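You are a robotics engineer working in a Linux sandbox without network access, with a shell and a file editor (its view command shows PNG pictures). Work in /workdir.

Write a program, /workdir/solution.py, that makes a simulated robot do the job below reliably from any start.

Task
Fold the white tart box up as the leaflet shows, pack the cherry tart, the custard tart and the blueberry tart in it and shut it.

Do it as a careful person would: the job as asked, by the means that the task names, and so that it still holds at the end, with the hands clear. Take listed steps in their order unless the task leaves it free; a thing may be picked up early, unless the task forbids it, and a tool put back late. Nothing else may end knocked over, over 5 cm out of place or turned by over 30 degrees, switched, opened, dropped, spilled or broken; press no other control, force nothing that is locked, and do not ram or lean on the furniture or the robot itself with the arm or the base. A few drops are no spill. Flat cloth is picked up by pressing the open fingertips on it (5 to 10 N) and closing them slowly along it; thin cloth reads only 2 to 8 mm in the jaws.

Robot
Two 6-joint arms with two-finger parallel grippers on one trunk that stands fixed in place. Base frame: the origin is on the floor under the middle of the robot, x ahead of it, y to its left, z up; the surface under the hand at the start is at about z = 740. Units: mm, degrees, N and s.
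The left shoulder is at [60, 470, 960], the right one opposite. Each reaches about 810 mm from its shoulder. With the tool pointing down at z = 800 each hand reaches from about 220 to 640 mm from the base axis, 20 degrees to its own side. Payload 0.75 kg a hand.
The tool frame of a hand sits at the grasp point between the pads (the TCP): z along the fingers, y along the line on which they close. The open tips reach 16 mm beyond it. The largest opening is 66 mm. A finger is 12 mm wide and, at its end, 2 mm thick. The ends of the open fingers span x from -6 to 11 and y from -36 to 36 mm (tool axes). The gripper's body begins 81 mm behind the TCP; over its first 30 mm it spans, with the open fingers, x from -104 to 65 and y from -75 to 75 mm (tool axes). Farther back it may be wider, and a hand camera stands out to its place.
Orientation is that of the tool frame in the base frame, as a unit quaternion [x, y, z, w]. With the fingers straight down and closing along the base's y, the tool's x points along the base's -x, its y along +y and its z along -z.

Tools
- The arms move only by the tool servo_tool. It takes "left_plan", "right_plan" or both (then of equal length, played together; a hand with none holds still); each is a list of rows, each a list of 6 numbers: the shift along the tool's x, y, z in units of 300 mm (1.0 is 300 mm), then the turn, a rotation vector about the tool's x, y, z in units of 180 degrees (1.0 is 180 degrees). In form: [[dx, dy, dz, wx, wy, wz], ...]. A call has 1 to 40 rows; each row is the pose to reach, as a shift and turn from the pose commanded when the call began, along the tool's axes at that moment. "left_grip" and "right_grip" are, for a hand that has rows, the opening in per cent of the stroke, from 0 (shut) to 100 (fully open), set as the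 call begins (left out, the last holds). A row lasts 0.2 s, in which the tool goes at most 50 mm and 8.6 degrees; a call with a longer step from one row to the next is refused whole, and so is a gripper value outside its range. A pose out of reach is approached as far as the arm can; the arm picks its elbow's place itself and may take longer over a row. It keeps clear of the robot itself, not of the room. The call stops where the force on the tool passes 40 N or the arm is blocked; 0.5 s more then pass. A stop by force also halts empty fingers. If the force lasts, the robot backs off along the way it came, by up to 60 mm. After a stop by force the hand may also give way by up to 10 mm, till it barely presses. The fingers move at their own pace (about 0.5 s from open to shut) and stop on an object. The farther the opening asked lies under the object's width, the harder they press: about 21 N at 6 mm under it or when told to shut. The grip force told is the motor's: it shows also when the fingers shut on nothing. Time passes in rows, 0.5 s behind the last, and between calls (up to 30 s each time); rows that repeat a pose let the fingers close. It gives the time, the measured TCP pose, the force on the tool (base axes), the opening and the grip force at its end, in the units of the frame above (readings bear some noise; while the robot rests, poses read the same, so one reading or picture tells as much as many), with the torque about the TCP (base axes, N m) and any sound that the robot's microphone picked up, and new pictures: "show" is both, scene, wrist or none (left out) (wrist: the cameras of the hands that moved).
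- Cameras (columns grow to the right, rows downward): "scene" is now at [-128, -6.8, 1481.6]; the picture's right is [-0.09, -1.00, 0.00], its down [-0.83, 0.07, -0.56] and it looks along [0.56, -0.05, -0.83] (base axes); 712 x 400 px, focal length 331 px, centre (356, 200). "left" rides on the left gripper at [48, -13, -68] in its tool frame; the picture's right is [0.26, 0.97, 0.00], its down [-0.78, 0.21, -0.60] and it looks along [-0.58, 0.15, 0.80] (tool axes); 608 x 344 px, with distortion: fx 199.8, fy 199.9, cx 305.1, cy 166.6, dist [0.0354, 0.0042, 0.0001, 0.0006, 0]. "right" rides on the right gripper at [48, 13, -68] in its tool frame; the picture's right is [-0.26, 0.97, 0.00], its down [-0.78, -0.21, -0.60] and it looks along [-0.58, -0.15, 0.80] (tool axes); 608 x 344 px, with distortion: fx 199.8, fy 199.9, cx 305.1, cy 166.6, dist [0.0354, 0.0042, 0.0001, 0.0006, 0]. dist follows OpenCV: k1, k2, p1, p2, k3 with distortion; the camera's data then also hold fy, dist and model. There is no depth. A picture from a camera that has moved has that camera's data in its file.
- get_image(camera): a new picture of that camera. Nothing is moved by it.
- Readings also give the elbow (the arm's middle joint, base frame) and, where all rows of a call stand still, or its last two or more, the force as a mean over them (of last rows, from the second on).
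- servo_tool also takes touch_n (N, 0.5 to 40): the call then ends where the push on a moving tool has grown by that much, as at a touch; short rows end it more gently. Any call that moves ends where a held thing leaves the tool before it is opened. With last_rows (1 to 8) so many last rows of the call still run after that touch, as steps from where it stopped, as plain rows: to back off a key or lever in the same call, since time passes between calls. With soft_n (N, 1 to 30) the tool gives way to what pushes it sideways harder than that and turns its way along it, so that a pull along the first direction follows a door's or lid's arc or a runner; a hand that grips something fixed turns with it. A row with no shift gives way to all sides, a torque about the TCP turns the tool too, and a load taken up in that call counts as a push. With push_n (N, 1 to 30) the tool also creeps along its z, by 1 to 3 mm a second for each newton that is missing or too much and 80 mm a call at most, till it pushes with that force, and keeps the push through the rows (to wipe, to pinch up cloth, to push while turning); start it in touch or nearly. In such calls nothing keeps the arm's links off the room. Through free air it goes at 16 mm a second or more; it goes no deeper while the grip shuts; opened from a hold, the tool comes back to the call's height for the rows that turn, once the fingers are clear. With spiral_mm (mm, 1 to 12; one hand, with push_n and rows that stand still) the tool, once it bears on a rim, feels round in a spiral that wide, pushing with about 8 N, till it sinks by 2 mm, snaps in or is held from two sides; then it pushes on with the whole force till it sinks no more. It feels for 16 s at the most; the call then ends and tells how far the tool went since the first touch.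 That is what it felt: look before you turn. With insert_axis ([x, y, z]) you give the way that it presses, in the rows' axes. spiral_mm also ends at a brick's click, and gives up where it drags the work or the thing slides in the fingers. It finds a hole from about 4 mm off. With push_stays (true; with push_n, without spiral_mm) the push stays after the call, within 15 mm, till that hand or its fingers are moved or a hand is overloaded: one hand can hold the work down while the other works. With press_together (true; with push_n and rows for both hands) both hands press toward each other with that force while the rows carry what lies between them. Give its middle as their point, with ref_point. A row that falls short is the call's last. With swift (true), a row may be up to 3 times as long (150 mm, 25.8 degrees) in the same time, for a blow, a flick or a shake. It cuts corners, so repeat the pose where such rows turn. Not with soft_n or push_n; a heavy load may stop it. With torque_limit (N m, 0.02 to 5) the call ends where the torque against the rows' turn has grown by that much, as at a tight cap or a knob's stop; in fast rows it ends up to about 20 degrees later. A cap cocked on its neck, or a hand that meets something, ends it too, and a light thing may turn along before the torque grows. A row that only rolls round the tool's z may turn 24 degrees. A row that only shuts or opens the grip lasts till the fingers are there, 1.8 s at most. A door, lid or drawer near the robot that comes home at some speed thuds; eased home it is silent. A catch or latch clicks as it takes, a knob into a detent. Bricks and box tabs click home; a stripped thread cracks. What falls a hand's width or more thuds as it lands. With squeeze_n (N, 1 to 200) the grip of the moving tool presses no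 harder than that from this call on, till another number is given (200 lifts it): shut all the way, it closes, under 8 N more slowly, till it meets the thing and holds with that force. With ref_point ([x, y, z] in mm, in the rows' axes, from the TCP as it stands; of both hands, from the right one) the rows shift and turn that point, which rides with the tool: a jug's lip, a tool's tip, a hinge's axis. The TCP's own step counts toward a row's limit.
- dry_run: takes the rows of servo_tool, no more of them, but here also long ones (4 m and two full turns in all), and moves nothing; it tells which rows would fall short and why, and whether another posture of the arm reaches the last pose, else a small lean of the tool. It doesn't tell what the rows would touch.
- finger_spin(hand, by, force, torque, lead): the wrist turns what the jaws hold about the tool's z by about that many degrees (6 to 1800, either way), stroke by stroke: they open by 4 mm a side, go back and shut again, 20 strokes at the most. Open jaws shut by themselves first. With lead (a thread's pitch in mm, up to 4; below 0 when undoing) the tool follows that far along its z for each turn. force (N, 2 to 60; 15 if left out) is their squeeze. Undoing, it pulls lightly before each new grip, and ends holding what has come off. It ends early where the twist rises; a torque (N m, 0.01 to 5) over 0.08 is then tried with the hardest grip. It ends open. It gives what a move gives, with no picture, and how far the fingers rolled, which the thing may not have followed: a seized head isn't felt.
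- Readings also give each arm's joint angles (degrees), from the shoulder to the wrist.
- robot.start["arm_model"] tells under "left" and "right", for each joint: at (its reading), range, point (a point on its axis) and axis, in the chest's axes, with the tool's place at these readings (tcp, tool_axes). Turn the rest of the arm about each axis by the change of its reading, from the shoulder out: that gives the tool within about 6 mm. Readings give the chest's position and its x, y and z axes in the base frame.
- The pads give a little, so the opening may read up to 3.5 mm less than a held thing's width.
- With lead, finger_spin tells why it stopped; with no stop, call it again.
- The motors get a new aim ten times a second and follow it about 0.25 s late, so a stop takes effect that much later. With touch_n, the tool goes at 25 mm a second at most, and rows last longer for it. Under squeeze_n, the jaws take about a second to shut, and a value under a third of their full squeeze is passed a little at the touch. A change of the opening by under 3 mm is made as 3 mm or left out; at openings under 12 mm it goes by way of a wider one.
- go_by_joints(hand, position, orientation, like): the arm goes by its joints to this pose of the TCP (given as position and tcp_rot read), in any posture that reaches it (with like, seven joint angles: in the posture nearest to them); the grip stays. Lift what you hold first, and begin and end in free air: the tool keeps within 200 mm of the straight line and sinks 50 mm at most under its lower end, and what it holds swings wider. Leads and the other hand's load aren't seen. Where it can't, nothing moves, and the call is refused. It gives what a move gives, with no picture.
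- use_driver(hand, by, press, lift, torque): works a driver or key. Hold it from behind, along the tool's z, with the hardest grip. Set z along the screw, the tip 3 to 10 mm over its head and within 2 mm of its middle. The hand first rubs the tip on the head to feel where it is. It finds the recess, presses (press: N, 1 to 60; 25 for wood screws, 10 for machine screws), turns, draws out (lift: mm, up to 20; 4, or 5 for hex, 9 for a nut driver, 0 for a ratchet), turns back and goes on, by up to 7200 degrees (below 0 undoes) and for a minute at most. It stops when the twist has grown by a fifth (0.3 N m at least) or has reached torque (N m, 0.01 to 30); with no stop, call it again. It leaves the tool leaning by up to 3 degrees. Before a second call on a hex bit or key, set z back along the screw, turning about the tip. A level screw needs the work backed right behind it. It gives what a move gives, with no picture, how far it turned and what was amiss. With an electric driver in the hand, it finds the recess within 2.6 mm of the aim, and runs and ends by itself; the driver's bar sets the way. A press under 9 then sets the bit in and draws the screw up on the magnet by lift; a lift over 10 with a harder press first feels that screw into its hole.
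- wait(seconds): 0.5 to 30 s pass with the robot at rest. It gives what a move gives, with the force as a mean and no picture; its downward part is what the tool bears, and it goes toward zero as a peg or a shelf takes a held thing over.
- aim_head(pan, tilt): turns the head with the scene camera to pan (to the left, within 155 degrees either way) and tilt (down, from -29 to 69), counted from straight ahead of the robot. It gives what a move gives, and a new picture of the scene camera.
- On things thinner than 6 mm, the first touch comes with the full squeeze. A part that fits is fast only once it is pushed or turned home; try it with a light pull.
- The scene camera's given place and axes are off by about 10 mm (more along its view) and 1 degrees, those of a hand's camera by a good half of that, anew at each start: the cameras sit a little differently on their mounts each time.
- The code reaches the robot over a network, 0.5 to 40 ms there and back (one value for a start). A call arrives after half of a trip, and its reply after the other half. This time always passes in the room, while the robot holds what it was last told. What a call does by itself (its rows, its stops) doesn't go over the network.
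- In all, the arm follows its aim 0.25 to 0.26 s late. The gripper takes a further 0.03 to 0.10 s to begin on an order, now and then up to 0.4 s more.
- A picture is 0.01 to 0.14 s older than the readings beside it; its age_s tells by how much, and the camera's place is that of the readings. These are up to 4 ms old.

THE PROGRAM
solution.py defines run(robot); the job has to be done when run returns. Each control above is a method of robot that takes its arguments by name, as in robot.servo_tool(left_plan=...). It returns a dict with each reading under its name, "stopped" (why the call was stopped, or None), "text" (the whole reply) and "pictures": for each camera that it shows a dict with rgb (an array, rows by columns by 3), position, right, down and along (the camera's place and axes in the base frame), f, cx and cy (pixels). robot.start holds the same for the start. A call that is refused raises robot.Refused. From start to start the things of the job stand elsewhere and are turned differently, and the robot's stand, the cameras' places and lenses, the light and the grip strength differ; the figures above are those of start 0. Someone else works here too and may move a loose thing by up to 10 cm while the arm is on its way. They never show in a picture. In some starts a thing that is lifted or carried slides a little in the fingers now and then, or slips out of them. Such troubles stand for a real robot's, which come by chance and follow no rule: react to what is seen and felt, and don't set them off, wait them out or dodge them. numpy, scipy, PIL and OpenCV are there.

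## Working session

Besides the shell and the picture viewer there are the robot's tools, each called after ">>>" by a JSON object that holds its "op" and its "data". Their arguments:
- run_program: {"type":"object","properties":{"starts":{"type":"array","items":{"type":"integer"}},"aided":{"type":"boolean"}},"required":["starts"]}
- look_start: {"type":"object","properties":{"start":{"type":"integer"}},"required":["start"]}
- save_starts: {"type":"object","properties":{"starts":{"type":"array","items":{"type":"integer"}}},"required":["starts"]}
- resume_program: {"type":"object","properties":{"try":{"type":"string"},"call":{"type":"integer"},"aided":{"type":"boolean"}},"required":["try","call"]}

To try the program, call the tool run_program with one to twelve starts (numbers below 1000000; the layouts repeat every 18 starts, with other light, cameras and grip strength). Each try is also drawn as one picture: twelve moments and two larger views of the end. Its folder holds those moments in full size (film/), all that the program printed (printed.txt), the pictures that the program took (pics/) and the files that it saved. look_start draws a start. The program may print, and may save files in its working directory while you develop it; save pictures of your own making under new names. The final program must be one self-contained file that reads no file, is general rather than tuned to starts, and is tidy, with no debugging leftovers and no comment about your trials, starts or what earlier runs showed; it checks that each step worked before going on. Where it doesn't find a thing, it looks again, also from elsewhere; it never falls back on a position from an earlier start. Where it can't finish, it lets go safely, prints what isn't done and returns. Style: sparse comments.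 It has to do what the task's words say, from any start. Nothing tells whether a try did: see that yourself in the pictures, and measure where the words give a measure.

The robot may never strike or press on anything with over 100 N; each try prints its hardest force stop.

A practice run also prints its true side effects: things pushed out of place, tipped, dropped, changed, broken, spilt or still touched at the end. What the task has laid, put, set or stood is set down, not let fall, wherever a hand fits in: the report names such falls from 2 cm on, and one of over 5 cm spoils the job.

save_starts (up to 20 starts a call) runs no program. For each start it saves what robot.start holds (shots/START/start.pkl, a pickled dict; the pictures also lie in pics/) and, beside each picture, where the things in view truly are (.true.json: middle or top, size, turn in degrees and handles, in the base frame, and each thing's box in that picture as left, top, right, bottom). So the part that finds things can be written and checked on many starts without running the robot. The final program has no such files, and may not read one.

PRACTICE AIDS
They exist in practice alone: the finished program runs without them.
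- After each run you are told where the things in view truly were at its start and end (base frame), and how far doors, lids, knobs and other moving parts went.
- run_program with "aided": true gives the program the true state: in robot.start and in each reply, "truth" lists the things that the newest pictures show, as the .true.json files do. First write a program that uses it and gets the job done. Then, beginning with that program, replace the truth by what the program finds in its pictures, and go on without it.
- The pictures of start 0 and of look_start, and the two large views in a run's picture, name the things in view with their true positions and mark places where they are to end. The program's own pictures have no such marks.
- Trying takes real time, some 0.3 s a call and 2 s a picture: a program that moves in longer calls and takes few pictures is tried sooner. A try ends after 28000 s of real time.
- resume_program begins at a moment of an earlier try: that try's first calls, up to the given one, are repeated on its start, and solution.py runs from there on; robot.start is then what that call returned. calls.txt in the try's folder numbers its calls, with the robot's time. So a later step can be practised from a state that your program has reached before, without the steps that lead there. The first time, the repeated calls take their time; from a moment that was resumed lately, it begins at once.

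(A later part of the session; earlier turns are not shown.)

```bash
cd /workdir && cat src/e_job.py | head -520
```

```text
# ---------------------------------------------------------------- moving the tarts and the box

PAD = TIP - [0, 0, 8]
SPOTS = [[-38, -26, 0], [32, -26, 0], [0, 28, 0]] + [[x, y, 0] for x in (-44, 0, 40) for y in (-38, 0, 38)]
BENCH, FRONT_BENCH = (435, -15, -82), (395, -30, -80)
SIDES_UP = {'far side': 90, 'far front ear': -36, 'far back ear': -36, 'near side': 90}
LATER = [Box(flat_pose(*BENCH), SIDES_UP), Box(flat_pose(*FRONT_BENCH), {**SIDES_UP, 'near front ear': 90})]
PLACES = [(x, y, yaw) for x in range(395, 456, 20) for y in (-45, -30, -15, 0, 20, 40, 60, 80)
          for yaw in (-88, -82, -76, -70)]
RUN_UP = np.array([[200, -25, 0], [345, -25, 0], [345, 25, 0], [200, 25, 0]])  # where the right hand comes in low


def stretch(P):
    return np.min([norm(P - shoulder(hand)[:2], axis=-1) for hand in SIGN], 0)


class Carrier(Looker):
    def __init__(self, robot):
        super().__init__(robot)
        self.stuck = set()  # tarts that no hand can set aside for now

    def see_to(self, what, done, action, guesses=(), tries=5):
        """Repeat an action until a look shows that it has worked."""
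        for attempt in range(tries):
            if done():
                return
            try:
                action(attempt)
            except Failed as trouble:
                print('%s: %s' % (what, trouble))
                self.clear_hands()
            self.look(*guesses)
        if not done():
            raise Failed('could not ' + what)

    def grasps(self, hand, kind, centre, height, axis=UP):
        """Poses with the pads across a tart's rim, at each slant and spin of the hand, and the room that each has."""
        if abs(axis[2]) > .9:
            turns = [bearing(shoulder(hand)[:2] - centre) + np.array(sorted(range(-90, 91, 15), key=abs))]
        else:
            turns = [[bearing(axis)], [bearing(-axis)]]
        return [best([flat_pose(*centre + 5 * axis[:2], turn) @ place(ry(slant) @ DOWN @ rz(spin), height * UP, PAD)
                      for turn in some], lambda T: self.ease(hand, [shift(0, 0, 68) @ T, T], OPEN - 3, [kind]))
                for some in turns for slant in (8, 16, 24, 33, 42) for spin in (180, 0)]

    def pad_height(self, centre, tilt):
        inside = abs(tf(inv(self.box.base), [*centre, TABLE])[:2]).max() < 80
        return np.interp(tilt, [11, 34, 66, 97, 180], [13, 21, 22, 26, 9]) + CARD * inside

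    def ways(self, kind, start, axis=UP):
        """A function that gives, for a goal, the hand and its two poses to take a tart there, and their room.
        A tart that has fallen over is set down so that it tips back."""
        picks = {hand: self.grasps(hand, kind, start, self.pad_height(start, tilt_of(axis)), axis) for hand in SIGN}
        limit = np.interp(tilt_of(axis), [0, 66, 180], [11, 34, 97])

        def way(goal):
            found, level = [(None, -999)], self.pad_height(goal, 0)
            for hand in [hand for hand in picks if max(room for _, room in picks[hand]) > -27]:
                for (pick, first), (put, second) in product(picks[hand], self.grasps(hand, kind, goal, level)):
                    tilt = tilt_of(put[:3, :3] @ pick[:3, :3].T @ axis)
                    awkward = tilt_of(-pick[:3, 2]) + tilt_of(-put[:3, 2]) + 4 * max(0, tilt + 11 - limit)
                    if tilt < limit:
                        put = shift(0, 0, self.pad_height(goal, tilt) - level) @ put
                        found.append(((hand, pick, put), min(0, first, second) - awkward / 12))
            return max(found, key=lambda way: way[1])
        return way

    def move_tart(self, kind, choose):
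        """Carry a tart by the way that `choose` picks, once a look from close above bears its place out."""
        for _ in range(4):
            start, axis = self.tarts[kind], self.axes[kind]
            hand, pick, put = need(choose(self.ways(kind, start, axis)))
            self.retreat(OTHER[hand])
            self.hover(hand, pick, 75, grip=OPEN, squeeze_n=200)
            self.check_tart(hand, kind)
            if kind in self.unsure or self.packed(kind):
                break
            if norm(self.tarts[kind] - start) < 14 and self.axes[kind] @ axis > .95:
                self.carry(kind, hand, shift(*self.tarts[kind] - start, 0) @ pick, put)
                return self.check_tart(hand, kind)
        raise Failed('the %s tart is not where it seemed to be' % kind)

    def carry(self, kind, hand, pick, put):
        """Take a tart softly by its sides and set it down."""
        arm, base = self.arm[hand], self.box.base
        held = lambda: 35 < arm.width < 57
        self.go(hand, shift(0, 0, 26 + 20 * (self.axes[kind][2] < .9)) @ pick)
        self.settle(hand)
        self.go(hand, pick, step=8)
        self.unsure.add(kind)
        self.go(hand, pick, grip=30, squeeze_n=3, hold=8)
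        if not held():
            self.set_down(hand, pick, 0)
            raise Failed('the fingers have missed the %s tart' % kind)
        del self.tarts[kind]
        passing = np.linspace(tf(pick, PAD), tf(put, PAD), 40)
        height = 70 if norm(self.things(())[:, None, :2] - passing[:, :2], axis=2).min() < 45 else 30
        try:
            self.hover(hand, put, height, carrying=True)
            if height > 30:
                self.box_at(self.follow(base, [self.view('scene')], ())[1].base)
            if apart(base, self.box.base, (0, 0, 0))[0] > 8:
                self.hover(hand, pick, height, carrying=True)
                put = pick
            if not held():
                raise Failed('the %s tart has slipped out of the fingers' % kind)
            self.set_down(hand, put)
        except Failed as trouble:
            if held() and 'left the tool' not in str(trouble):
                self.hover(hand, pick, height, carrying=True)
                self.set_down(hand, pick)
            raise
        finally:
            self.tarts[kind] = tf(arm.goal, PAD)[:2]

    def set_down(self, hand, T, above=24):
        if above:
            self.go(hand, shift(0, 0, above) @ T, carrying=True)
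            self.settle(hand)
            self.go(hand, T, step=8, carrying=True)
        self.go(hand, T, grip=OPEN - 3, squeeze_n=200, hold=2)
        self.rise(hand, 90)

    def clearance(self, boxes, passing=()):
        """How far each cell of the table is from the ground that some boxes and the work on them take up."""
        ground = [outline for box in [*boxes, *passing] for outline in box.corners()]
        ground += [tf(box.base, RUN_UP) for box in boxes if box.angle['near front ear'] > 78 > box.angle['front']]
        return self.room.grid.distance(self.room.grid.paint(ground))

    def stuck_gap(self, *ground):
        return min([self.room.grid.read(self.clearance(*ground), self.tarts[kind])[0] - 37 for kind in self.stuck],
                   default=99)

    def free_spots(self, kind, clearance):
        """Places on the table for a tart, the nearest first."""
        grid, start = self.room.grid, self.tarts[kind]
        free = ((clearance > 48) & (self.room.edge > 38) & (self.room.obstacle > 65) & (stretch(grid.points) < 655)
                & (grid.points[..., 0] > 285) & (grid.points[..., 1] < 330))
        for other in set(self.tarts) - {kind}:
            free &= norm(grid.points - self.tarts[other], axis=2) > 63
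        spots = grid.points[free]
        while len(spots):
            spot = spots[(norm(spots - start, axis=1) + 2 * np.maximum(stretch(spots) - 600, 0)).argmin()]
            spots = spots[norm(spots - spot, axis=1) > 25]
            yield spot

    def set_aside(self, kind, *clearances):
        def choose(way):
            spots = [spot for clearance in clearances for spot in islice(self.free_spots(kind, clearance), 12)]
            return way(need(best(spots, lambda spot: way(spot)[1] + 8)))

        self.move_tart(kind, choose)

    def clear_way(self, route):
        """Set aside the tarts that lie in the way of the box, or that its walls would put out of reach."""
        def in_the_way(kind):
            near = self.room.grid.read(now, self.tarts[kind]) < (29 if kind in self.stuck else 38)
            return (near or self.axes[kind][2] < .9) and not self.packed(kind)

        boxes = [Box(base, self.box.angle) for base in route]
        now = self.clearance(boxes[-1:], boxes)
        early = self.box.angle['far side'] > 70 > self.box.angle['near side']
        remote = {kind for kind, centre in self.tarts.items() if early and stretch(centre) > 662}
        for _ in range(9):
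            blocking = list(filter(in_the_way, self.tarts))
            if not (blocking or remote):
                return
            kind = min(blocking or remote, key=lambda kind: self.tarts[kind][1])
            remote.discard(kind)
            self.clear_hands()
            try:
                self.set_aside(kind, self.clearance(boxes[-1:] + LATER, boxes), now)
            except Failed as trouble:
                print('set the %s tart aside: %s' % (kind, trouble))
                if blocking and isinstance(trouble, NoRoom):
                    self.stuck.add(kind)
                    break
            self.find_tarts()
        raise Failed('the tarts are in the way')

    def pack(self, kind):
        """Put a tart in the box, or nearer to it if no hand gets it there in one go."""
        def choose(way):
            others = [centre for other, centre in self.tarts.items() if other != kind]
            goal = best(tf(self.box.base, SPOTS)[:, :2], lambda spot: norm(others - spot, axis=1).min() - 58)[0]
            found = way(goal)
            if found[1] < -20:
                spots = sorted(self.free_spots(kind, self.clearance([self.box])), key=lambda spot: norm(spot - goal))
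                relay, room = best(spots[:25], lambda spot: min(way(spot)[1] + 12, self.ways(kind, spot)(goal)[1] + 18))
                return way(relay) if room > found[1] + 18 else found
            return found

        if self.axes[kind][2] < .9:
            self.set_aside(kind, self.clearance([self.box]))
        else:
            self.move_tart(kind, choose)

    def pack_tarts(self):
        for _ in range(14):
            self.find_tarts()
            left = [kind for kind in TARTS if not self.packed(kind)]
            if not left:
                return
            try:
                self.pack(left[0])
            except Failed as trouble:
                print('pack the %s tart: %s' % (left[0], trouble))
            self.clear_hands()
            self.look()
        raise Failed('could not pack the %s tart' % left[0])

    def drag(self, route):
        """Press on the flat box with the open fingertips and draw it along."""
        hand, arm = 'left', self.arm['left']
        spots = [place(rz(spin) @ DOWN, [x, 0, CARD]) for x in (-60, 0, 50) for spin in (0, 180, 90, 270)]
        spot = need(best(spots, lambda T: self.ease(hand, [base @ T for base in route[::4]], 50)))
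        T = self.approach(hand, spot, grip=50)
        self.go(hand, shift(0, 0, 6) @ T)
        self.settle(hand)
        self.go(hand, T, press=8, rows=3)
        self.go(hand, route[-1] @ spot, step=10, turn=3)
        self.insist(hand)
        arm.goal = arm.pose
        self.go(hand, shift(0, 0, 4) @ arm.goal, press=0)
        self.rise(hand, 90)

    def slide(self, route):
        """Take the box by its far side and slide it along."""
        hand = 'left'
        side = Box(np.eye(4), self.box.angle).frames()['far side']
        grasps = [place(ry(lean) @ DOWN @ rz(spin), tf(side, [x, 108.5, CARD / 2]))
                  for lean in (0, -10, 10, -20, -30) for x in (-30, -55, 0, 30) for spin in (0, 180)]
        grasp = need(best(grasps, lambda T: min(self.ease(hand, [base @ T for base in route[::4]], 40, CREASES),
                                                self.ease(hand, [route[0] @ T], 40, ['far side']))))
        T = self.approach(hand, grasp, 90, grip=40)
        self.go(hand, T)
        self.settle(hand, 1.5)
        self.go(hand, T, grip=0, squeeze_n=16, hold=4, free=False)
        try:
            self.go(hand, *[shift(0, 0, 1.5) @ base @ grasp for base in route[1:]], step=15, turn=4)
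            self.settle(hand, 2)
        finally:
            self.box_at(min(route, key=lambda base: sum(apart(base @ grasp, self.arm[hand].pose))))
        self.go(hand, route[-1] @ grasp, grip=30, hold=2, free=False)
        self.rise(hand, 90)

    def route(self, goal):
        """Poses of the box on its way to a goal, near the robot and clear of the leaflet."""
        def at(t, dip, power):
            x, y, _ = (start + (goal - start) * t)[:3, 3]
            return flat_pose(x - dip * sin(180 * t), y, yaw_of(start) + turn * t ** power)

        def room(route):
            rooms = [min(self.gap_at(base), self.room.support(base[:2, 3]) - 55, base[0, 3] - min(335, start[0, 3]))
                     for base in route[2:]]
            return min(*rooms, 3 * self.stuck_gap([], [Box(base, self.box.angle) for base in route]) + 12)

        start = self.box.base
        turn = wrap(yaw_of(goal) - yaw_of(start))
        dips = [1.4 * abs(turn), .7 * abs(turn), 0, 40]
        return best([[at(t, dip, power) for t in np.linspace(0, 1, 17)] for dip in dips for power in (.6, 1, 2, 4)],
                    room)[0]

    def gap_at(self, base):
        return self.room.gap(Box(base, self.box.angle).rims()) - 18

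    def room_at(self, base, rooms):
        """The least of the rooms that a step would have with the box elsewhere, and no tart or other hand about."""
        box = self.box
        self.box, self.alone = Box(base, box.angle), True
        least = min(self.room.support(base[:2, 3]) - 50, self.stuck_gap([self.box]))
        for room in rooms():
            least = min(least, room)
            if least < -40:
                break
        self.box, self.alone = box, False
        return least

    def better_place(self, rooms, bench):
        """Where a step has more room than it has now, if it needs more."""
        start = self.box.base
        here = self.room_at(start, rooms)
        if here > -8:
            return None
        if self.box.angle['far side'] < 70:
            shifts = [(x, y) for x in range(-120, 121, 20) for y in range(-160, 161, 20)]
            places = [shift(*d, 0) @ start for d in sorted(shifts, key=norm)]
        else:
            places = [flat_pose(*p) for p in sorted(PLACES, key=lambda p: norm(np.subtract(p, bench) * [1, 1, 3]))]
        goal, there = best([base for base in places if self.gap_at(base) > 0],
                           lambda base: self.room_at(base, rooms) - 4)
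        return goal if there > here + 2 else None

    def bring(self, rooms, bench=BENCH):
        """Get the box to where a step has room, and the tarts out of its way."""
        self.stuck = set()
        for attempt in range(7):
            goal = self.better_place(rooms, bench) if attempt < 6 else None
            try:
                if goal is None:
                    return self.clear_way([self.box.base])
                self.find_tarts()
                route = self.route(goal)
                self.clear_way(route)
                self.drag(route) if self.box.angle['far side'] < 70 else self.slide(route)
            except Failed as trouble:
                print('make room: %s' % trouble)
                self.clear_hands()
            self.look()
        raise Failed('no room can be made for the next step')


# ---------------------------------------------------------------- folding

def fingertip(side, width=OPEN):
    return TIP + [0, side * width / 2, 0]


class Stance:
    """Poses of a hand that rolls about its inner fingertip, which stands just behind a crease."""

    def __init__(self, box, name, along, flip, lean, inset):
        self.box, self.name, self.flip = box, name, flip
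        self.foot = np.array([along, -inset, 0.])
        self.R = ry(lean) @ DOWN @ rz(90 - 90 * flip)
        self.floor = CARD

    def frame(self):
        return self.box.crease(self.name) @ shift(0, 0, -CARD / 2)

    def at(self, width):
        return fingertip(-self.flip, width)

    def pose(self, roll, width, height=CARD):
        return self.frame() @ place(rx(roll) @ self.R, self.foot + [0, 0, height + self.floor - CARD], self.at(width))

    def settle_on(self, T, width):
        """Take the place where the fingertip has come to stand; gives the hand's roll there."""
        p = tf(inv(self.frame()) @ T, self.at(width))
        self.foot[:2], self.floor = p[:2], p[2]
        return deg(np.arcsin(self.flip * T[2, 1]))


STANDS = {'far side': (-45, -65, -15, 15, 45, 65), 'near side': (45, 65, 25, 0, -25, -50), 'far wing': (0, 30),
          'near wing': (0, -30), 'flap': (0, 30, -30), 'top': (0, -25, 25, -50, 50)}
FRONT = ('front', 'top', 'inner')
FRONT_STATES = [LOCKED] + [{'front': a, 'top': share * a, 'inner': b}
                           for a in range(0, 61, 6) for share in (0, .55, 1.1) for b in (18, 36, 54)]


class Folder(Carrier):
    def __init__(self, robot):
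        super().__init__(robot)
        self.lifted = set()

    def stance(self, hand, name, inset, rolls):
        """How the hand best stands astride a crease, one fingertip `inset` behind it, and the room that it has."""
        def room(stance):
            outer = tf(stance.pose(0, OPEN), fingertip(stance.flip))
            poses = [stance.pose(0, OPEN, 90)] + [stance.pose(roll, width) for roll, width in rolls]
            return min(2 * (self.room.support(outer) - 16), self.ease(hand, poses, OPEN, (name, 'inner')))

        return best([Stance(self.box, name, along, flip, lean, inset)
                     for lean in (0, 6, -6, 12, -12) for along in STANDS[name] for flip in (1, -1)], room)

    def lifting_stance(self, hand, name):
        reach, angle = (57.7, 40) if name == 'top' else (length_of(name), 53)
        return self.stance(hand, name, min(11, 62 - reach), [(-4, OPEN), (angle / 2, 60), (angle, 60)]), reach, angle

    def stand(self, hand, stance, roll, width, force):
        self.approach(hand, inv(self.box.base) @ stance.pose(roll, width), 90, grip=width)
        self.go(hand, stance.pose(roll, width, 30), stance.pose(roll, width, 8), step=10)
        self.settle(hand)
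        self.go(hand, stance.pose(roll, width, 3.5), press=force, rows=4, at=stance.at(width * .6))

    def roll_to(self, hand, stance, roll, width, brace=0, press=20, **options):
        """Roll about the pressed inner fingertip; brace takes part of the jaws' pull off that fingertip."""
        self.go(hand, stance.pose(roll, width), press=press, at=stance.at(width),
                push=-brace * stance.frame()[:2, 1], turn=4, rows=2, **options)

    def drop_edge(self, hand, stance):
        arm = self.arm[hand]
        roll = stance.settle_on(arm.pose, arm.width)
        widths = np.linspace(arm.width, OPEN, 2 + int((OPEN - arm.width) / 9))[1:]
        self.roll_to(hand, stance, roll, arm.width, press=12)
        for roll, width in [(roll, w) for w in widths] + [(3, OPEN)]:
            self.roll_to(hand, stance, roll, width, press=10, grip=width)
        self.go(hand, stance.pose(3, OPEN, 10), press=0, rows=2)
        self.go(hand, stance.pose(0, OPEN, 80))

    def lift_edge(self, hand, name, squeeze):
        """Raise a panel off the table: one fingertip pins the card behind the crease, the other presses on the
        panel's edge from outside and lifts it as the hand rolls."""
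        arm, (found, reach, angle) = self.arm[hand], self.lifting_stance(hand, name)
        stance = need(found)
        width = reach - stance.foot[1] + 4
        self.stand(hand, stance, -4, width, 14)
        level = stance.settle_on(arm.pose, arm.width)
        heights = lambda: tf(arm.pose, [fingertip(stance.flip, arm.width), stance.at(arm.width)])[:, 2]
        ground, inner = heights()
        # Shift the load to the inner fingertip until the outer one barely touches the table.
        for level in level + np.arange(1, 8) * .45:
            self.roll_to(hand, stance, level, width)
            before, (outer, inner) = inner, heights()
            ground = min(ground, outer)
            if outer > ground + .3 and inner > before - .25:
                break
        stance.settle_on(arm.pose, arm.width)
        self.roll_to(hand, stance, level, width - 4, 2, grip=reach - 10, squeeze_n=squeeze, hold=2)
        for roll in (level + .8, angle * .35, angle * .7, angle):
            if arm.width > reach - 6:
                self.roll_to(hand, stance, roll, arm.width - (roll > 5) * 2, 4)
                if arm.width > reach - 6 and roll > 25:
                    self.lifted.add(name)
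        self.wait(3)
        self.drop_edge(hand, stance)

    def fold_over(self, hand, name, angle, seconds):
        """Fold a raised panel: one fingertip pins the card behind the crease, the other closes on the panel and
        stands it up, and the hand rolls over with it."""
        arm, reach = self.arm[hand], length_of(name)
        last, edge = min(angle - 93, 48), reach * cos(self.box.angle[name])
        inset = min(max(12 * (angle < 130), (reach * sin(angle - 90 - last) + CARD) / cos(last)), OPEN - 6 - edge)
        stance = need(self.stance(hand, name, inset, [(0, OPEN), (last / 2, 30), (last, 12)]))
        self.stand(hand, stance, -1, OPEN, 16)
        stance.settle_on(arm.pose, arm.width)
        roll, stuck = -1.5, False
        for _ in range(14):
            if arm.width < inset * cos(roll) + 17:
                break
            if stuck and roll >= last:
                return self.drop_edge(hand, stance)
            roll, aim = min(roll + 17 * stuck, last), arm.width - 7
            self.roll_to(hand, stance, roll, aim + 3 * stuck, 2, grip=aim, squeeze_n=12)
            stuck = arm.width > aim + 3.5 and arm.grip_force > 7
        self.roll_to(hand, stance, last, arm.width)
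        if arm.width > 24:
            self.roll_to(hand, stance, last, arm.width / 2 + 4, grip=arm.width / 2 + 4)
        if angle < 130:
            self.roll_to(hand, stance, last, inset * cos(last), grip=inset * cos(last), hold=3)
        else:
            self.roll_to(hand, stance, last, 3 + inset / 5, grip=0, squeeze_n=200 if 'side' in name else 14, hold=3)
        if seconds:
            self.wait(seconds)
        self.roll_to(hand, stance, last, arm.width, press=9)
        for roll, width in ((last, arm.width + 9), (last / 2, inset + 14), (0, inset + 22)):
            self.roll_to(hand, stance, roll, width, press=9, grip=width)
        self.go(hand, stance.pose(0, width, 10), press=0, rows=2)
        self.go(hand, stance.pose(0, width + 16, 24), stance.pose(0, width + 16, 80), grip=width + 16)
        self.box.angle.update({ear: -36. for ear in CREASES if PANELS[ear][0] == name})

    def crease(self, name, angle, seconds, enough):
        """Fold a flat panel so far that it stays up."""
        def action(attempt):
            self.bring(lambda: [self.lifting_stance('left', name)[0][1]])
            if self.box.angle[name] < 20:
                self.lift_edge('left', name, 11 + min(attempt, 3) if self.box.angle[name] < 4 else 7.5)
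            else:
                self.fold_over('left', name, angle, seconds)

        guesses = [span(name, 0, 108)] + [span(ear, -52, 0) for ear in CREASES if PANELS[ear][0] == name]
        self.see_to('fold the ' + name, lambda: self.box.angle[name] > enough, action, guesses, 9)

    def raise_inner(self):
        """Make the inner wall stand off the table, so that a finger gets under it. The pictures may show too
        little of this, so it also counts that the jaws have held its edge on the way up."""
        def action(attempt):
            self.bring(lambda: [self.lifting_stance('right', 'top')[0][1]])
            self.lift_edge('right', 'top', 11 + min(attempt, 3) if raised() < 4 else 7.5)

        raised = lambda: sum(self.box.angle[name] for name in FRONT)
        self.lifted.discard('top')
        self.clear_hands()
        self.see_to('raise the inner wall', lambda: raised() > 10 or 'top' in self.lifted, action,
                    [span('inner', 0, 40)], 7)
        self.clear_hands()

    def holding(self, hand, x, slant, z=CARD):
        return place(ry(SIGN[hand] * slant) @ DOWN @ rz(180 * (hand == 'left')), [x, 0, z + 2])

    def hold_rooms(self, hand, x, slant, z=CARD):
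        T = self.box.base @ self.holding(hand, x, slant, z)
        yield 2 * (self.room.support(tf(T, TIP)) - 18)
        yield self.ease(hand, [shift(0, 0, 60) @ T, T], 0, CREASES)

    def hold(self, hand, x, slant, z=CARD, width=0):
        """Pin the box to the table with the fingertips, the hand leaning away along it."""
        if not self.arm[hand].press:
            self.retreat(OTHER[hand])
            T = self.approach(hand, self.holding(hand, x, slant, z), grip=width)
            self.go(hand, shift(0, 0, 5) @ T)
            self.settle(hand, 1.5)
            self.go(hand, T, press=15, rows=4)

    def ear_held(self, name, grasp, angle):
        box, side = self.box, PANELS[name][0]
        upright = box.crease(side) @ pose(rx(90)) @ inv(PANELS[side][1]) @ PANELS[name][1]
        return blend(box.crease(name), upright, min(1, abs(angle - box.angle[name]) / 30)) @ pose(rx(angle)) @ grasp

    def ear_grasp(self, hand, name):
        up = np.sign(self.box.crease(name)[2, 0])
        grasps = [place(rz(-up * slant) @ ry(-90 * up) @ rz(spin), [up * 11, 40 - slant / 8, 0])
                  for slant in (10, 20, 0, 30, -10, -20) for spin in (90, -90)]

        def room(grasp):
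            poses = [self.ear_held(name, grasp, a) for a in np.linspace(self.box.angle[name], 150, 7)]
            return self.ease(hand, [shift(0, 0, 55) @ poses[0]] + poses, 20, (name, PANELS[name][0]))

        return best(grasps, room)

    def twist_ear(self, hand, name):
        """Take an ear by its faces and twist it round its upright crease."""
        grasp = need(self.ear_grasp(hand, name))
        held = lambda *angles: [self.ear_held(name, grasp, a) for a in angles]
        self.approach(hand, inv(self.box.base) @ held(self.box.angle[name])[0], 90, grip=36)
        now = self.box.angle[name]
        self.go(hand, *held(now), step=15)
        self.settle(hand, 1.5)
```

```bash
cd /workdir && sed -n 520,790p src/e_job.py
```

```text
        self.settle(hand, 1.5)
        self.go(hand, *held(now), grip=0, squeeze_n=18, hold=4, free=False)
        self.go(hand, *held(*np.linspace(now, 150, 20)[1:]), free=False)
        self.wait(4)
        self.go(hand, *held(*np.linspace(150, 88, 8)[1:]), free=False)
        self.go(hand, *held(88), grip=24, hold=2, free=False)
        self.rise(hand, 90)

    def fold_ears(self, end):
        hand, holder, bench = ('right', (-50, 30), FRONT_BENCH) if end == 'front' else ('left', (86, 30, 55), BENCH)
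        ears = ['far %s ear' % end, 'near %s ear' % end]

        def rooms():
            yield from self.hold_rooms(OTHER[hand], *holder)
            yield from (self.ear_grasp(hand, ear)[1] + 6 for ear in ears if self.box.angle[ear] < 78)

        def action(ear):
            self.bring(rooms, bench)
            self.hold(OTHER[hand], *holder, width=50 * (end == 'back'))
            self.twist_ear(hand, ear)

        for ear in ears:
            self.see_to('fold the ' + ear, lambda: self.box.angle[ear] > 78, lambda _: action(ear), [span(ear, -52, 108)])
        self.clear_hands()

    def at_front(self, turn, finger, x, z, slant, width=0):
        """The right hand with its jaws along the box; finger 1 is the one ahead, -1 the one behind."""
        return self.box.base @ place(ry(slant) @ DOWN @ rz(turn), [x, 0, z], fingertip(-finger * np.sign(turn), width))

    def curling_turn(self):
        return best((90, -90), lambda turn: self.ease('right', [
            self.at_front(turn, 1, 215, 4, 45), self.at_front(turn, -1, 91, 41, 0, 40),
            self.at_front(turn, -1, 91, 2, 0, 30)], 30, CREASES))

    def curl_front(self):
        """Curl the front wall up and the inner wall over and down, and press its tabs home."""
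        hand, turn = 'right', need(self.curling_turn())
        lead, trail = partial(self.at_front, turn, 1), partial(self.at_front, turn, -1)
        stroke = lambda *path: self.go(hand, *[lead(x, z, 45) for x, z in path], step=6, free=False)
        if self.box.angle['front'] < 15:
            self.go(hand, self.approach(hand, inv(self.box.base) @ lead(216, 3.5, 45), grip=0), step=15)
            self.settle(hand)
            stroke((191, 3.5))
            stroke((187, 17), (180, 32), (167, 48))
        else:
            self.approach(hand, inv(self.box.base) @ lead(200, 20, 45), 130, grip=0)
            stroke((200, 20))
        stroke((165, 4), (143, 3))
        stroke((140, 14), (133, 28), (122, 40), (110, 48), (100, 51))
        for x, z, width in ((103, 56, 12), (101, 53, 28)):
            self.go(hand, trail(x, z, 45, width), grip=width, rows=2, free=False)
        for x, z in ((76, 70), (70, 64), (67, 56), (78, 56), (78, 50)):
            self.go(hand, lead(x, z, 45, 28), step=5, free=False)
        self.go(hand, trail(95, 33, 22, 38), grip=38, turn=4, free=False)
        for x, z, width in ((94, 25, 42), (93, 15, 35), (92, 8, 30), (92, 2, 30), (92, 3, 23), (92, 3, 16), (92, 4, 10)):
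            self.go(hand, trail(x, z, 0, width), grip=width, turn=4, rows=3, free=False)
        self.go(hand, trail(91, 5, 0, 9), grip=0, rows=3, hold=3, free=False)
        for force in (8, 14, 20, 26):
            if self.clicks < 2:
                self.go(hand, trail(91, 2, 0, 9), press=force, rows=3, hold=2)
        self.go(hand, trail(91, 5, 0, 9), press=0, rows=3, free=False)
        self.go(hand, trail(95, 6, 0, 20), grip=20, rows=3, free=False)
        self.go(hand, trail(95, 90, 0, 20), free=False)
        self.box.angle.update(LOCKED)

    def lock_front(self):
        def rooms():
            yield self.room.support(tf(self.box.base, [92, 0, 0])) - 33
            yield from self.hold_rooms('left', -50, 30)
            yield self.curling_turn()[1]

        def action(attempt):
            if attempt > 1:
                self.raise_inner()
            self.bring(rooms)
            self.hold('left', -50, 30)
            self.curl_front()

        def press(attempt):
            self.hold('right', 86, 20, 55, 66 - 36 * attempt)
            self.go('right', self.arm['right'].goal, press=22 + 4 * attempt, rows=4, hold=3)
            self.clear_hands()

        self.see_to('lock the front wall', lambda: self.box.angle['inner'] > 85, action, [FRONT_STATES])
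        self.box.angle.update(LOCKED)
        self.clear_hands()
        try:
            self.see_to('press the tabs home', lambda: self.clicks > 1, press, tries=2)
        except Failed as trouble:
            print(trouble)


# ---------------------------------------------------------------- the lid

SHUT = {'back': 88., 'lid': 93., 'flap': 86.}
TUCKED_OR_NOT = ([Hidden(lid=lid, flap=92) for lid in (81, 85, 89)]
                 + [{'lid': lid, 'flap': flap} for lid in (77, 81, 85, 89) for flap in (52, 40, 25, 10)])
LID_STATES = [[Hidden(SHUT)] + [{'back': back, 'lid': lid, 'flap': flap} for back in range(34, 89, 6)
                                for lid in range(0, 91, 6) for flap in (56, 10)],
              [Hidden({'near wing': 91})] + span('near wing', 0, 24),
              [Hidden({'far wing': 91})] + span('far wing', 0, 24)]


class Job(Folder):
    def wing_held(self, side, lean, slip, angle):
        """The left hand on a wing while the lid is swung up about the back wall's crease."""
        hinge = self.box.crease('back')
        turn = lambda a: hinge @ pose(rx(a)) @ inv(hinge) @ self.box.base
        wing = Box(np.eye(4), {**self.box.angle, 'back': 0}).frames()['far wing' if side > 0 else 'near wing']
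        p = tf(turn(angle), tf(wing, [-204, 104 * side, CARD / 2]))
        return place(turn(angle - slip * angle / 55)[:3, :3] @ ry(-lean) @ DOWN @ rz(180), p)

    def wing_grasp(self):
        return best([(side, lean, slip) for lean, slip in ((35, 0), (35, 12), (25, 20)) for side in (1, -1)],
                    lambda way: self.ease('left', [self.wing_held(*way, a) for a in (0, 18, 36, 55)], 30, CREASES))

    def lift_lid(self):
        hand, way = 'left', need(self.wing_grasp())
        held = lambda *angles: [self.wing_held(*way, a) for a in angles]
        now = self.box.angle['back']
        self.go(hand, self.approach(hand, inv(self.box.base) @ held(now)[0], grip=30), step=15)
        self.settle(hand, 1.5)
        self.go(hand, *held(now), grip=0, squeeze_n=14, hold=3)
        self.go(hand, *held(*np.linspace(now, 55, 13)[1:]), free=False)
        self.wait(3)
        self.go(hand, *held(*np.linspace(55, 27, 6)[1:]), free=False)
        self.go(hand, *held(27), grip=26, hold=2, free=False)
        self.go(hand, self.arm[hand].goal @ shift(0, 0, -50))
        self.rise(hand, 150)

    def behind(self, x, z, tilt, width=OPEN):
        """The left hand from behind the box, its jaws one above the other and the upper fingertip at x, z."""
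        return self.box.base @ place(ry(-tilt) @ DOWN @ rz(-90), [x, 0, z], fingertip(-1, width))

    def under_lid(self, radius, angle, tilt, width=OPEN):
        """The same with the fingertip under the lid, which is in line with the back wall."""
        x, z = -89 - radius * cos(angle) - 3 * sin(angle), 1.5 + radius * sin(angle) - 3 * cos(angle)
        return self.behind(x, z, tilt, width)

    def raise_back(self):
        hand, under, now = 'left', self.under_lid, self.box.angle['back']
        self.go(hand, self.approach(hand, inv(self.box.base) @ under(255, now - 5, 60, 0), 150 + 2 * now, grip=0))
        self.settle(hand, 2)
        self.go(hand, under(203, now - 5, 60, 0), under(203, max(now, 30), 60, 0), under(203, 45, 65, 0), step=12)
        self.go(hand, under(195, 60, 70), grip=OPEN, step=12)
        self.go(hand, under(100, 66, 70), step=12)
        self.go(hand, under(92, 80, 70), under(92, 95, 70), step=6)
        self.wait(4)
        self.go(hand, *[under(100, a, 72) for a in (80, 65, 55)], under(135, 42, 75), step=10)
        self.go(hand, under(150, 36, 75), self.behind(-300, 110, 75), step=12)
        self.box.angle['back'] = 42.

    def lid_rooms(self):
        yield from self.hold_rooms('right', 80, 45, 60)
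        yield self.ease('left', [self.under_lid(255, 13, 60, 0), self.under_lid(195, 60, 70), self.behind(-300, 110, 75),
                                 self.under_lid(92, 95, 70)], OPEN, CREASES)
        yield self.wing_grasp()[1] if self.box.angle['back'] < 14 else self.tucking_turn()[1]

    def open_lid(self):
        def action(_):
            self.bring(self.lid_rooms)
            self.hold('right', 30, 15)
            self.lift_lid() if self.box.angle['back'] < 14 else self.raise_back()

        self.clear_hands()
        self.see_to('raise the back wall', lambda: self.box.angle['back'] > 35, action, [span('back', 0, 56)], 6)
        self.clear_hands()

    def at_flap(self, turn, elevation, fold):
        """The right hand astride the flap's crease, one fingertip on the lid and one on the flap, and its opening."""
        lid = lambda u, v: (-89 + u * cos(elevation) - v * sin(elevation), 54.5 + u * sin(elevation) + v * cos(elevation))
        x, z = lid(168.4 + 32 * cos(fold) + 1.5 * sin(fold), 1.5 * cos(fold) - 32 * sin(fold))
        back, up = np.subtract(lid(143, 1.5), (x, z)) * [-1, 1]
        width = np.hypot(back, up)
        return self.at_front(turn, -1, x, z, max(25, deg(np.arctan2(up, back))), width), width

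    def tucking_turn(self):
        return best((90, -90), lambda turn: self.ease('right', [self.at_flap(turn, *state)[0] for state in
                                                                ((42, 60), (20, 112), (12, 108))], 50, CREASES))

    def tip_lid(self):
        """The left hand tips the lid over and stays behind the box, while the right one pins it."""
        under = partial(self.under_lid, width=54)
        self.hold('right', 83, 45, 57, 40)
        self.go('left', self.approach('left', inv(self.box.base) @ self.behind(-300, 110, 75), 200, grip=54))
        self.go('left', under(150, 36, 75), under(135, 42, 75), under(100, 55, 72), under(92, 70, 70),
                under(92, 90, 70), step=8)
        self.go('left', *[self.behind(-92 + 54 * cos(t), 44 + 54 * sin(t), t, 54) for t in (70, 60, 50, 40)], step=3)
        self.box.angle.update({'back': 90., 'lid': 56., 'near back ear': 90., 'far back ear': 90.})
        T = self.arm['right'].goal
        self.go('right', shift(0, 0, 4) @ T, press=0, rows=2)
        self.go('right', T @ shift(0, 0, -30), shift(0, 0, -25) @ T @ shift(0, 0, -90))
        self.rise('right', 190)
        self.look(span('lid', 40, 76), span('flap', 0, 80))

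    def tuck_flap(self, turn):
        """The right hand bends the flap in and brings the lid down until the flap is behind the inner wall."""
        hand, fold = 'right', min(self.box.angle['flap'], 62)
        self.swing(hand, self.at_flap(turn, 42, fold)[0], grip=62)
        self.settle(hand, 1.5)
        for state in ((30, 62), (25, 80), (22, 97), (21, 118), (17, 118), (12, 112)):
            T, width = self.at_flap(turn, *state)
            self.go(hand, T, grip=width, step=5, turn=4, rows=3, free=False)
        # Were the jaws opened first, the lid would rise and let the flap out.
        self.go(hand, self.at_front(turn, 1, 51, 82, 35, width), self.at_front(turn, 1, 51, 75, 20, width), free=False)
        self.go(hand, self.at_front(turn, 1, 51, 73, 20, 56), grip=56, rows=4, free=False)
        self.box.angle.update(back=88., lid=85., flap=92.)

    def tucked(self):
        return self.box.angle['back'] + self.box.angle['lid'] > 160 and self.box.angle['flap'] > 75

    def close_lid(self, attempt):
        if not self.tucked():
            self.bring(self.lid_rooms)
        turn = need(self.tucking_turn())
        on_lid = lambda z: self.at_front(turn, 1, 51, z, 20, 56)
        if self.tucked():
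            self.approach('right', inv(self.box.base) @ on_lid(73), grip=56)
        else:
            self.tip_lid()
            self.tuck_flap(turn)
            self.look(TUCKED_OR_NOT)
        if self.tucked() or attempt > 1:
            self.go('right', on_lid(60), step=4, free=False)
            self.go('right', on_lid(55), press=8, at=fingertip(-np.sign(turn), 56), rows=4)
            self.wait(10)
            self.box.angle.update(SHUT)
            if not self.parked('left'):
                self.go('left', self.arm['left'].goal @ shift(0, 0, -60), step=10)
            self.go('right', on_lid(62), press=0, rows=3)
        self.rise('right', 110 if self.tucked() else 200)
        self.clear_hands()
        self.wait(5)

    def is_shut(self):
        angle = self.box.angle
        return self.tucked() and angle['back'] + angle['lid'] > 175 and min(angle['near wing'], angle['far wing']) > 70

    def fold_box(self):
        self.get_bearings()
        self.crease('far side', 154, 5, 84)
        self.bring(lambda: (self.lifting_stance(*work)[0][1] for work in (('right', 'top'), ('left', 'near side'))))
        self.survey(6)
        self.crease('near side', 154, 5, 84)
        self.raise_inner()
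        self.fold_ears('front')
        self.lock_front()
        self.fold_ears('back')
        for wing in ('far wing', 'near wing'):
            self.crease(wing, 154, 5, 88)
        self.crease('flap', 120, 0, 50)
        self.open_lid()

    def shut_box(self):
        self.see_to('shut the lid', self.is_shut, self.close_lid, LID_STATES, 4)

    def do(self):
        stages = {'fold the box': self.fold_box, 'pack the tarts': self.pack_tarts, 'shut the box': self.shut_box}
        for i, stage in enumerate(stages.values()):
            try:
                stage()
            except (Failed, self.robot.Refused) as trouble:
                print('Not done: %s (%s).' % (', '.join(list(stages)[i:]), trouble))
                with suppress(Failed, self.robot.Refused):
                    self.clear_hands()
                return
        print('The box is folded, packed and shut.')
        if self.clicks < 2:
            print('Not sure: the tabs of the inner wall were not heard to click home.')
```

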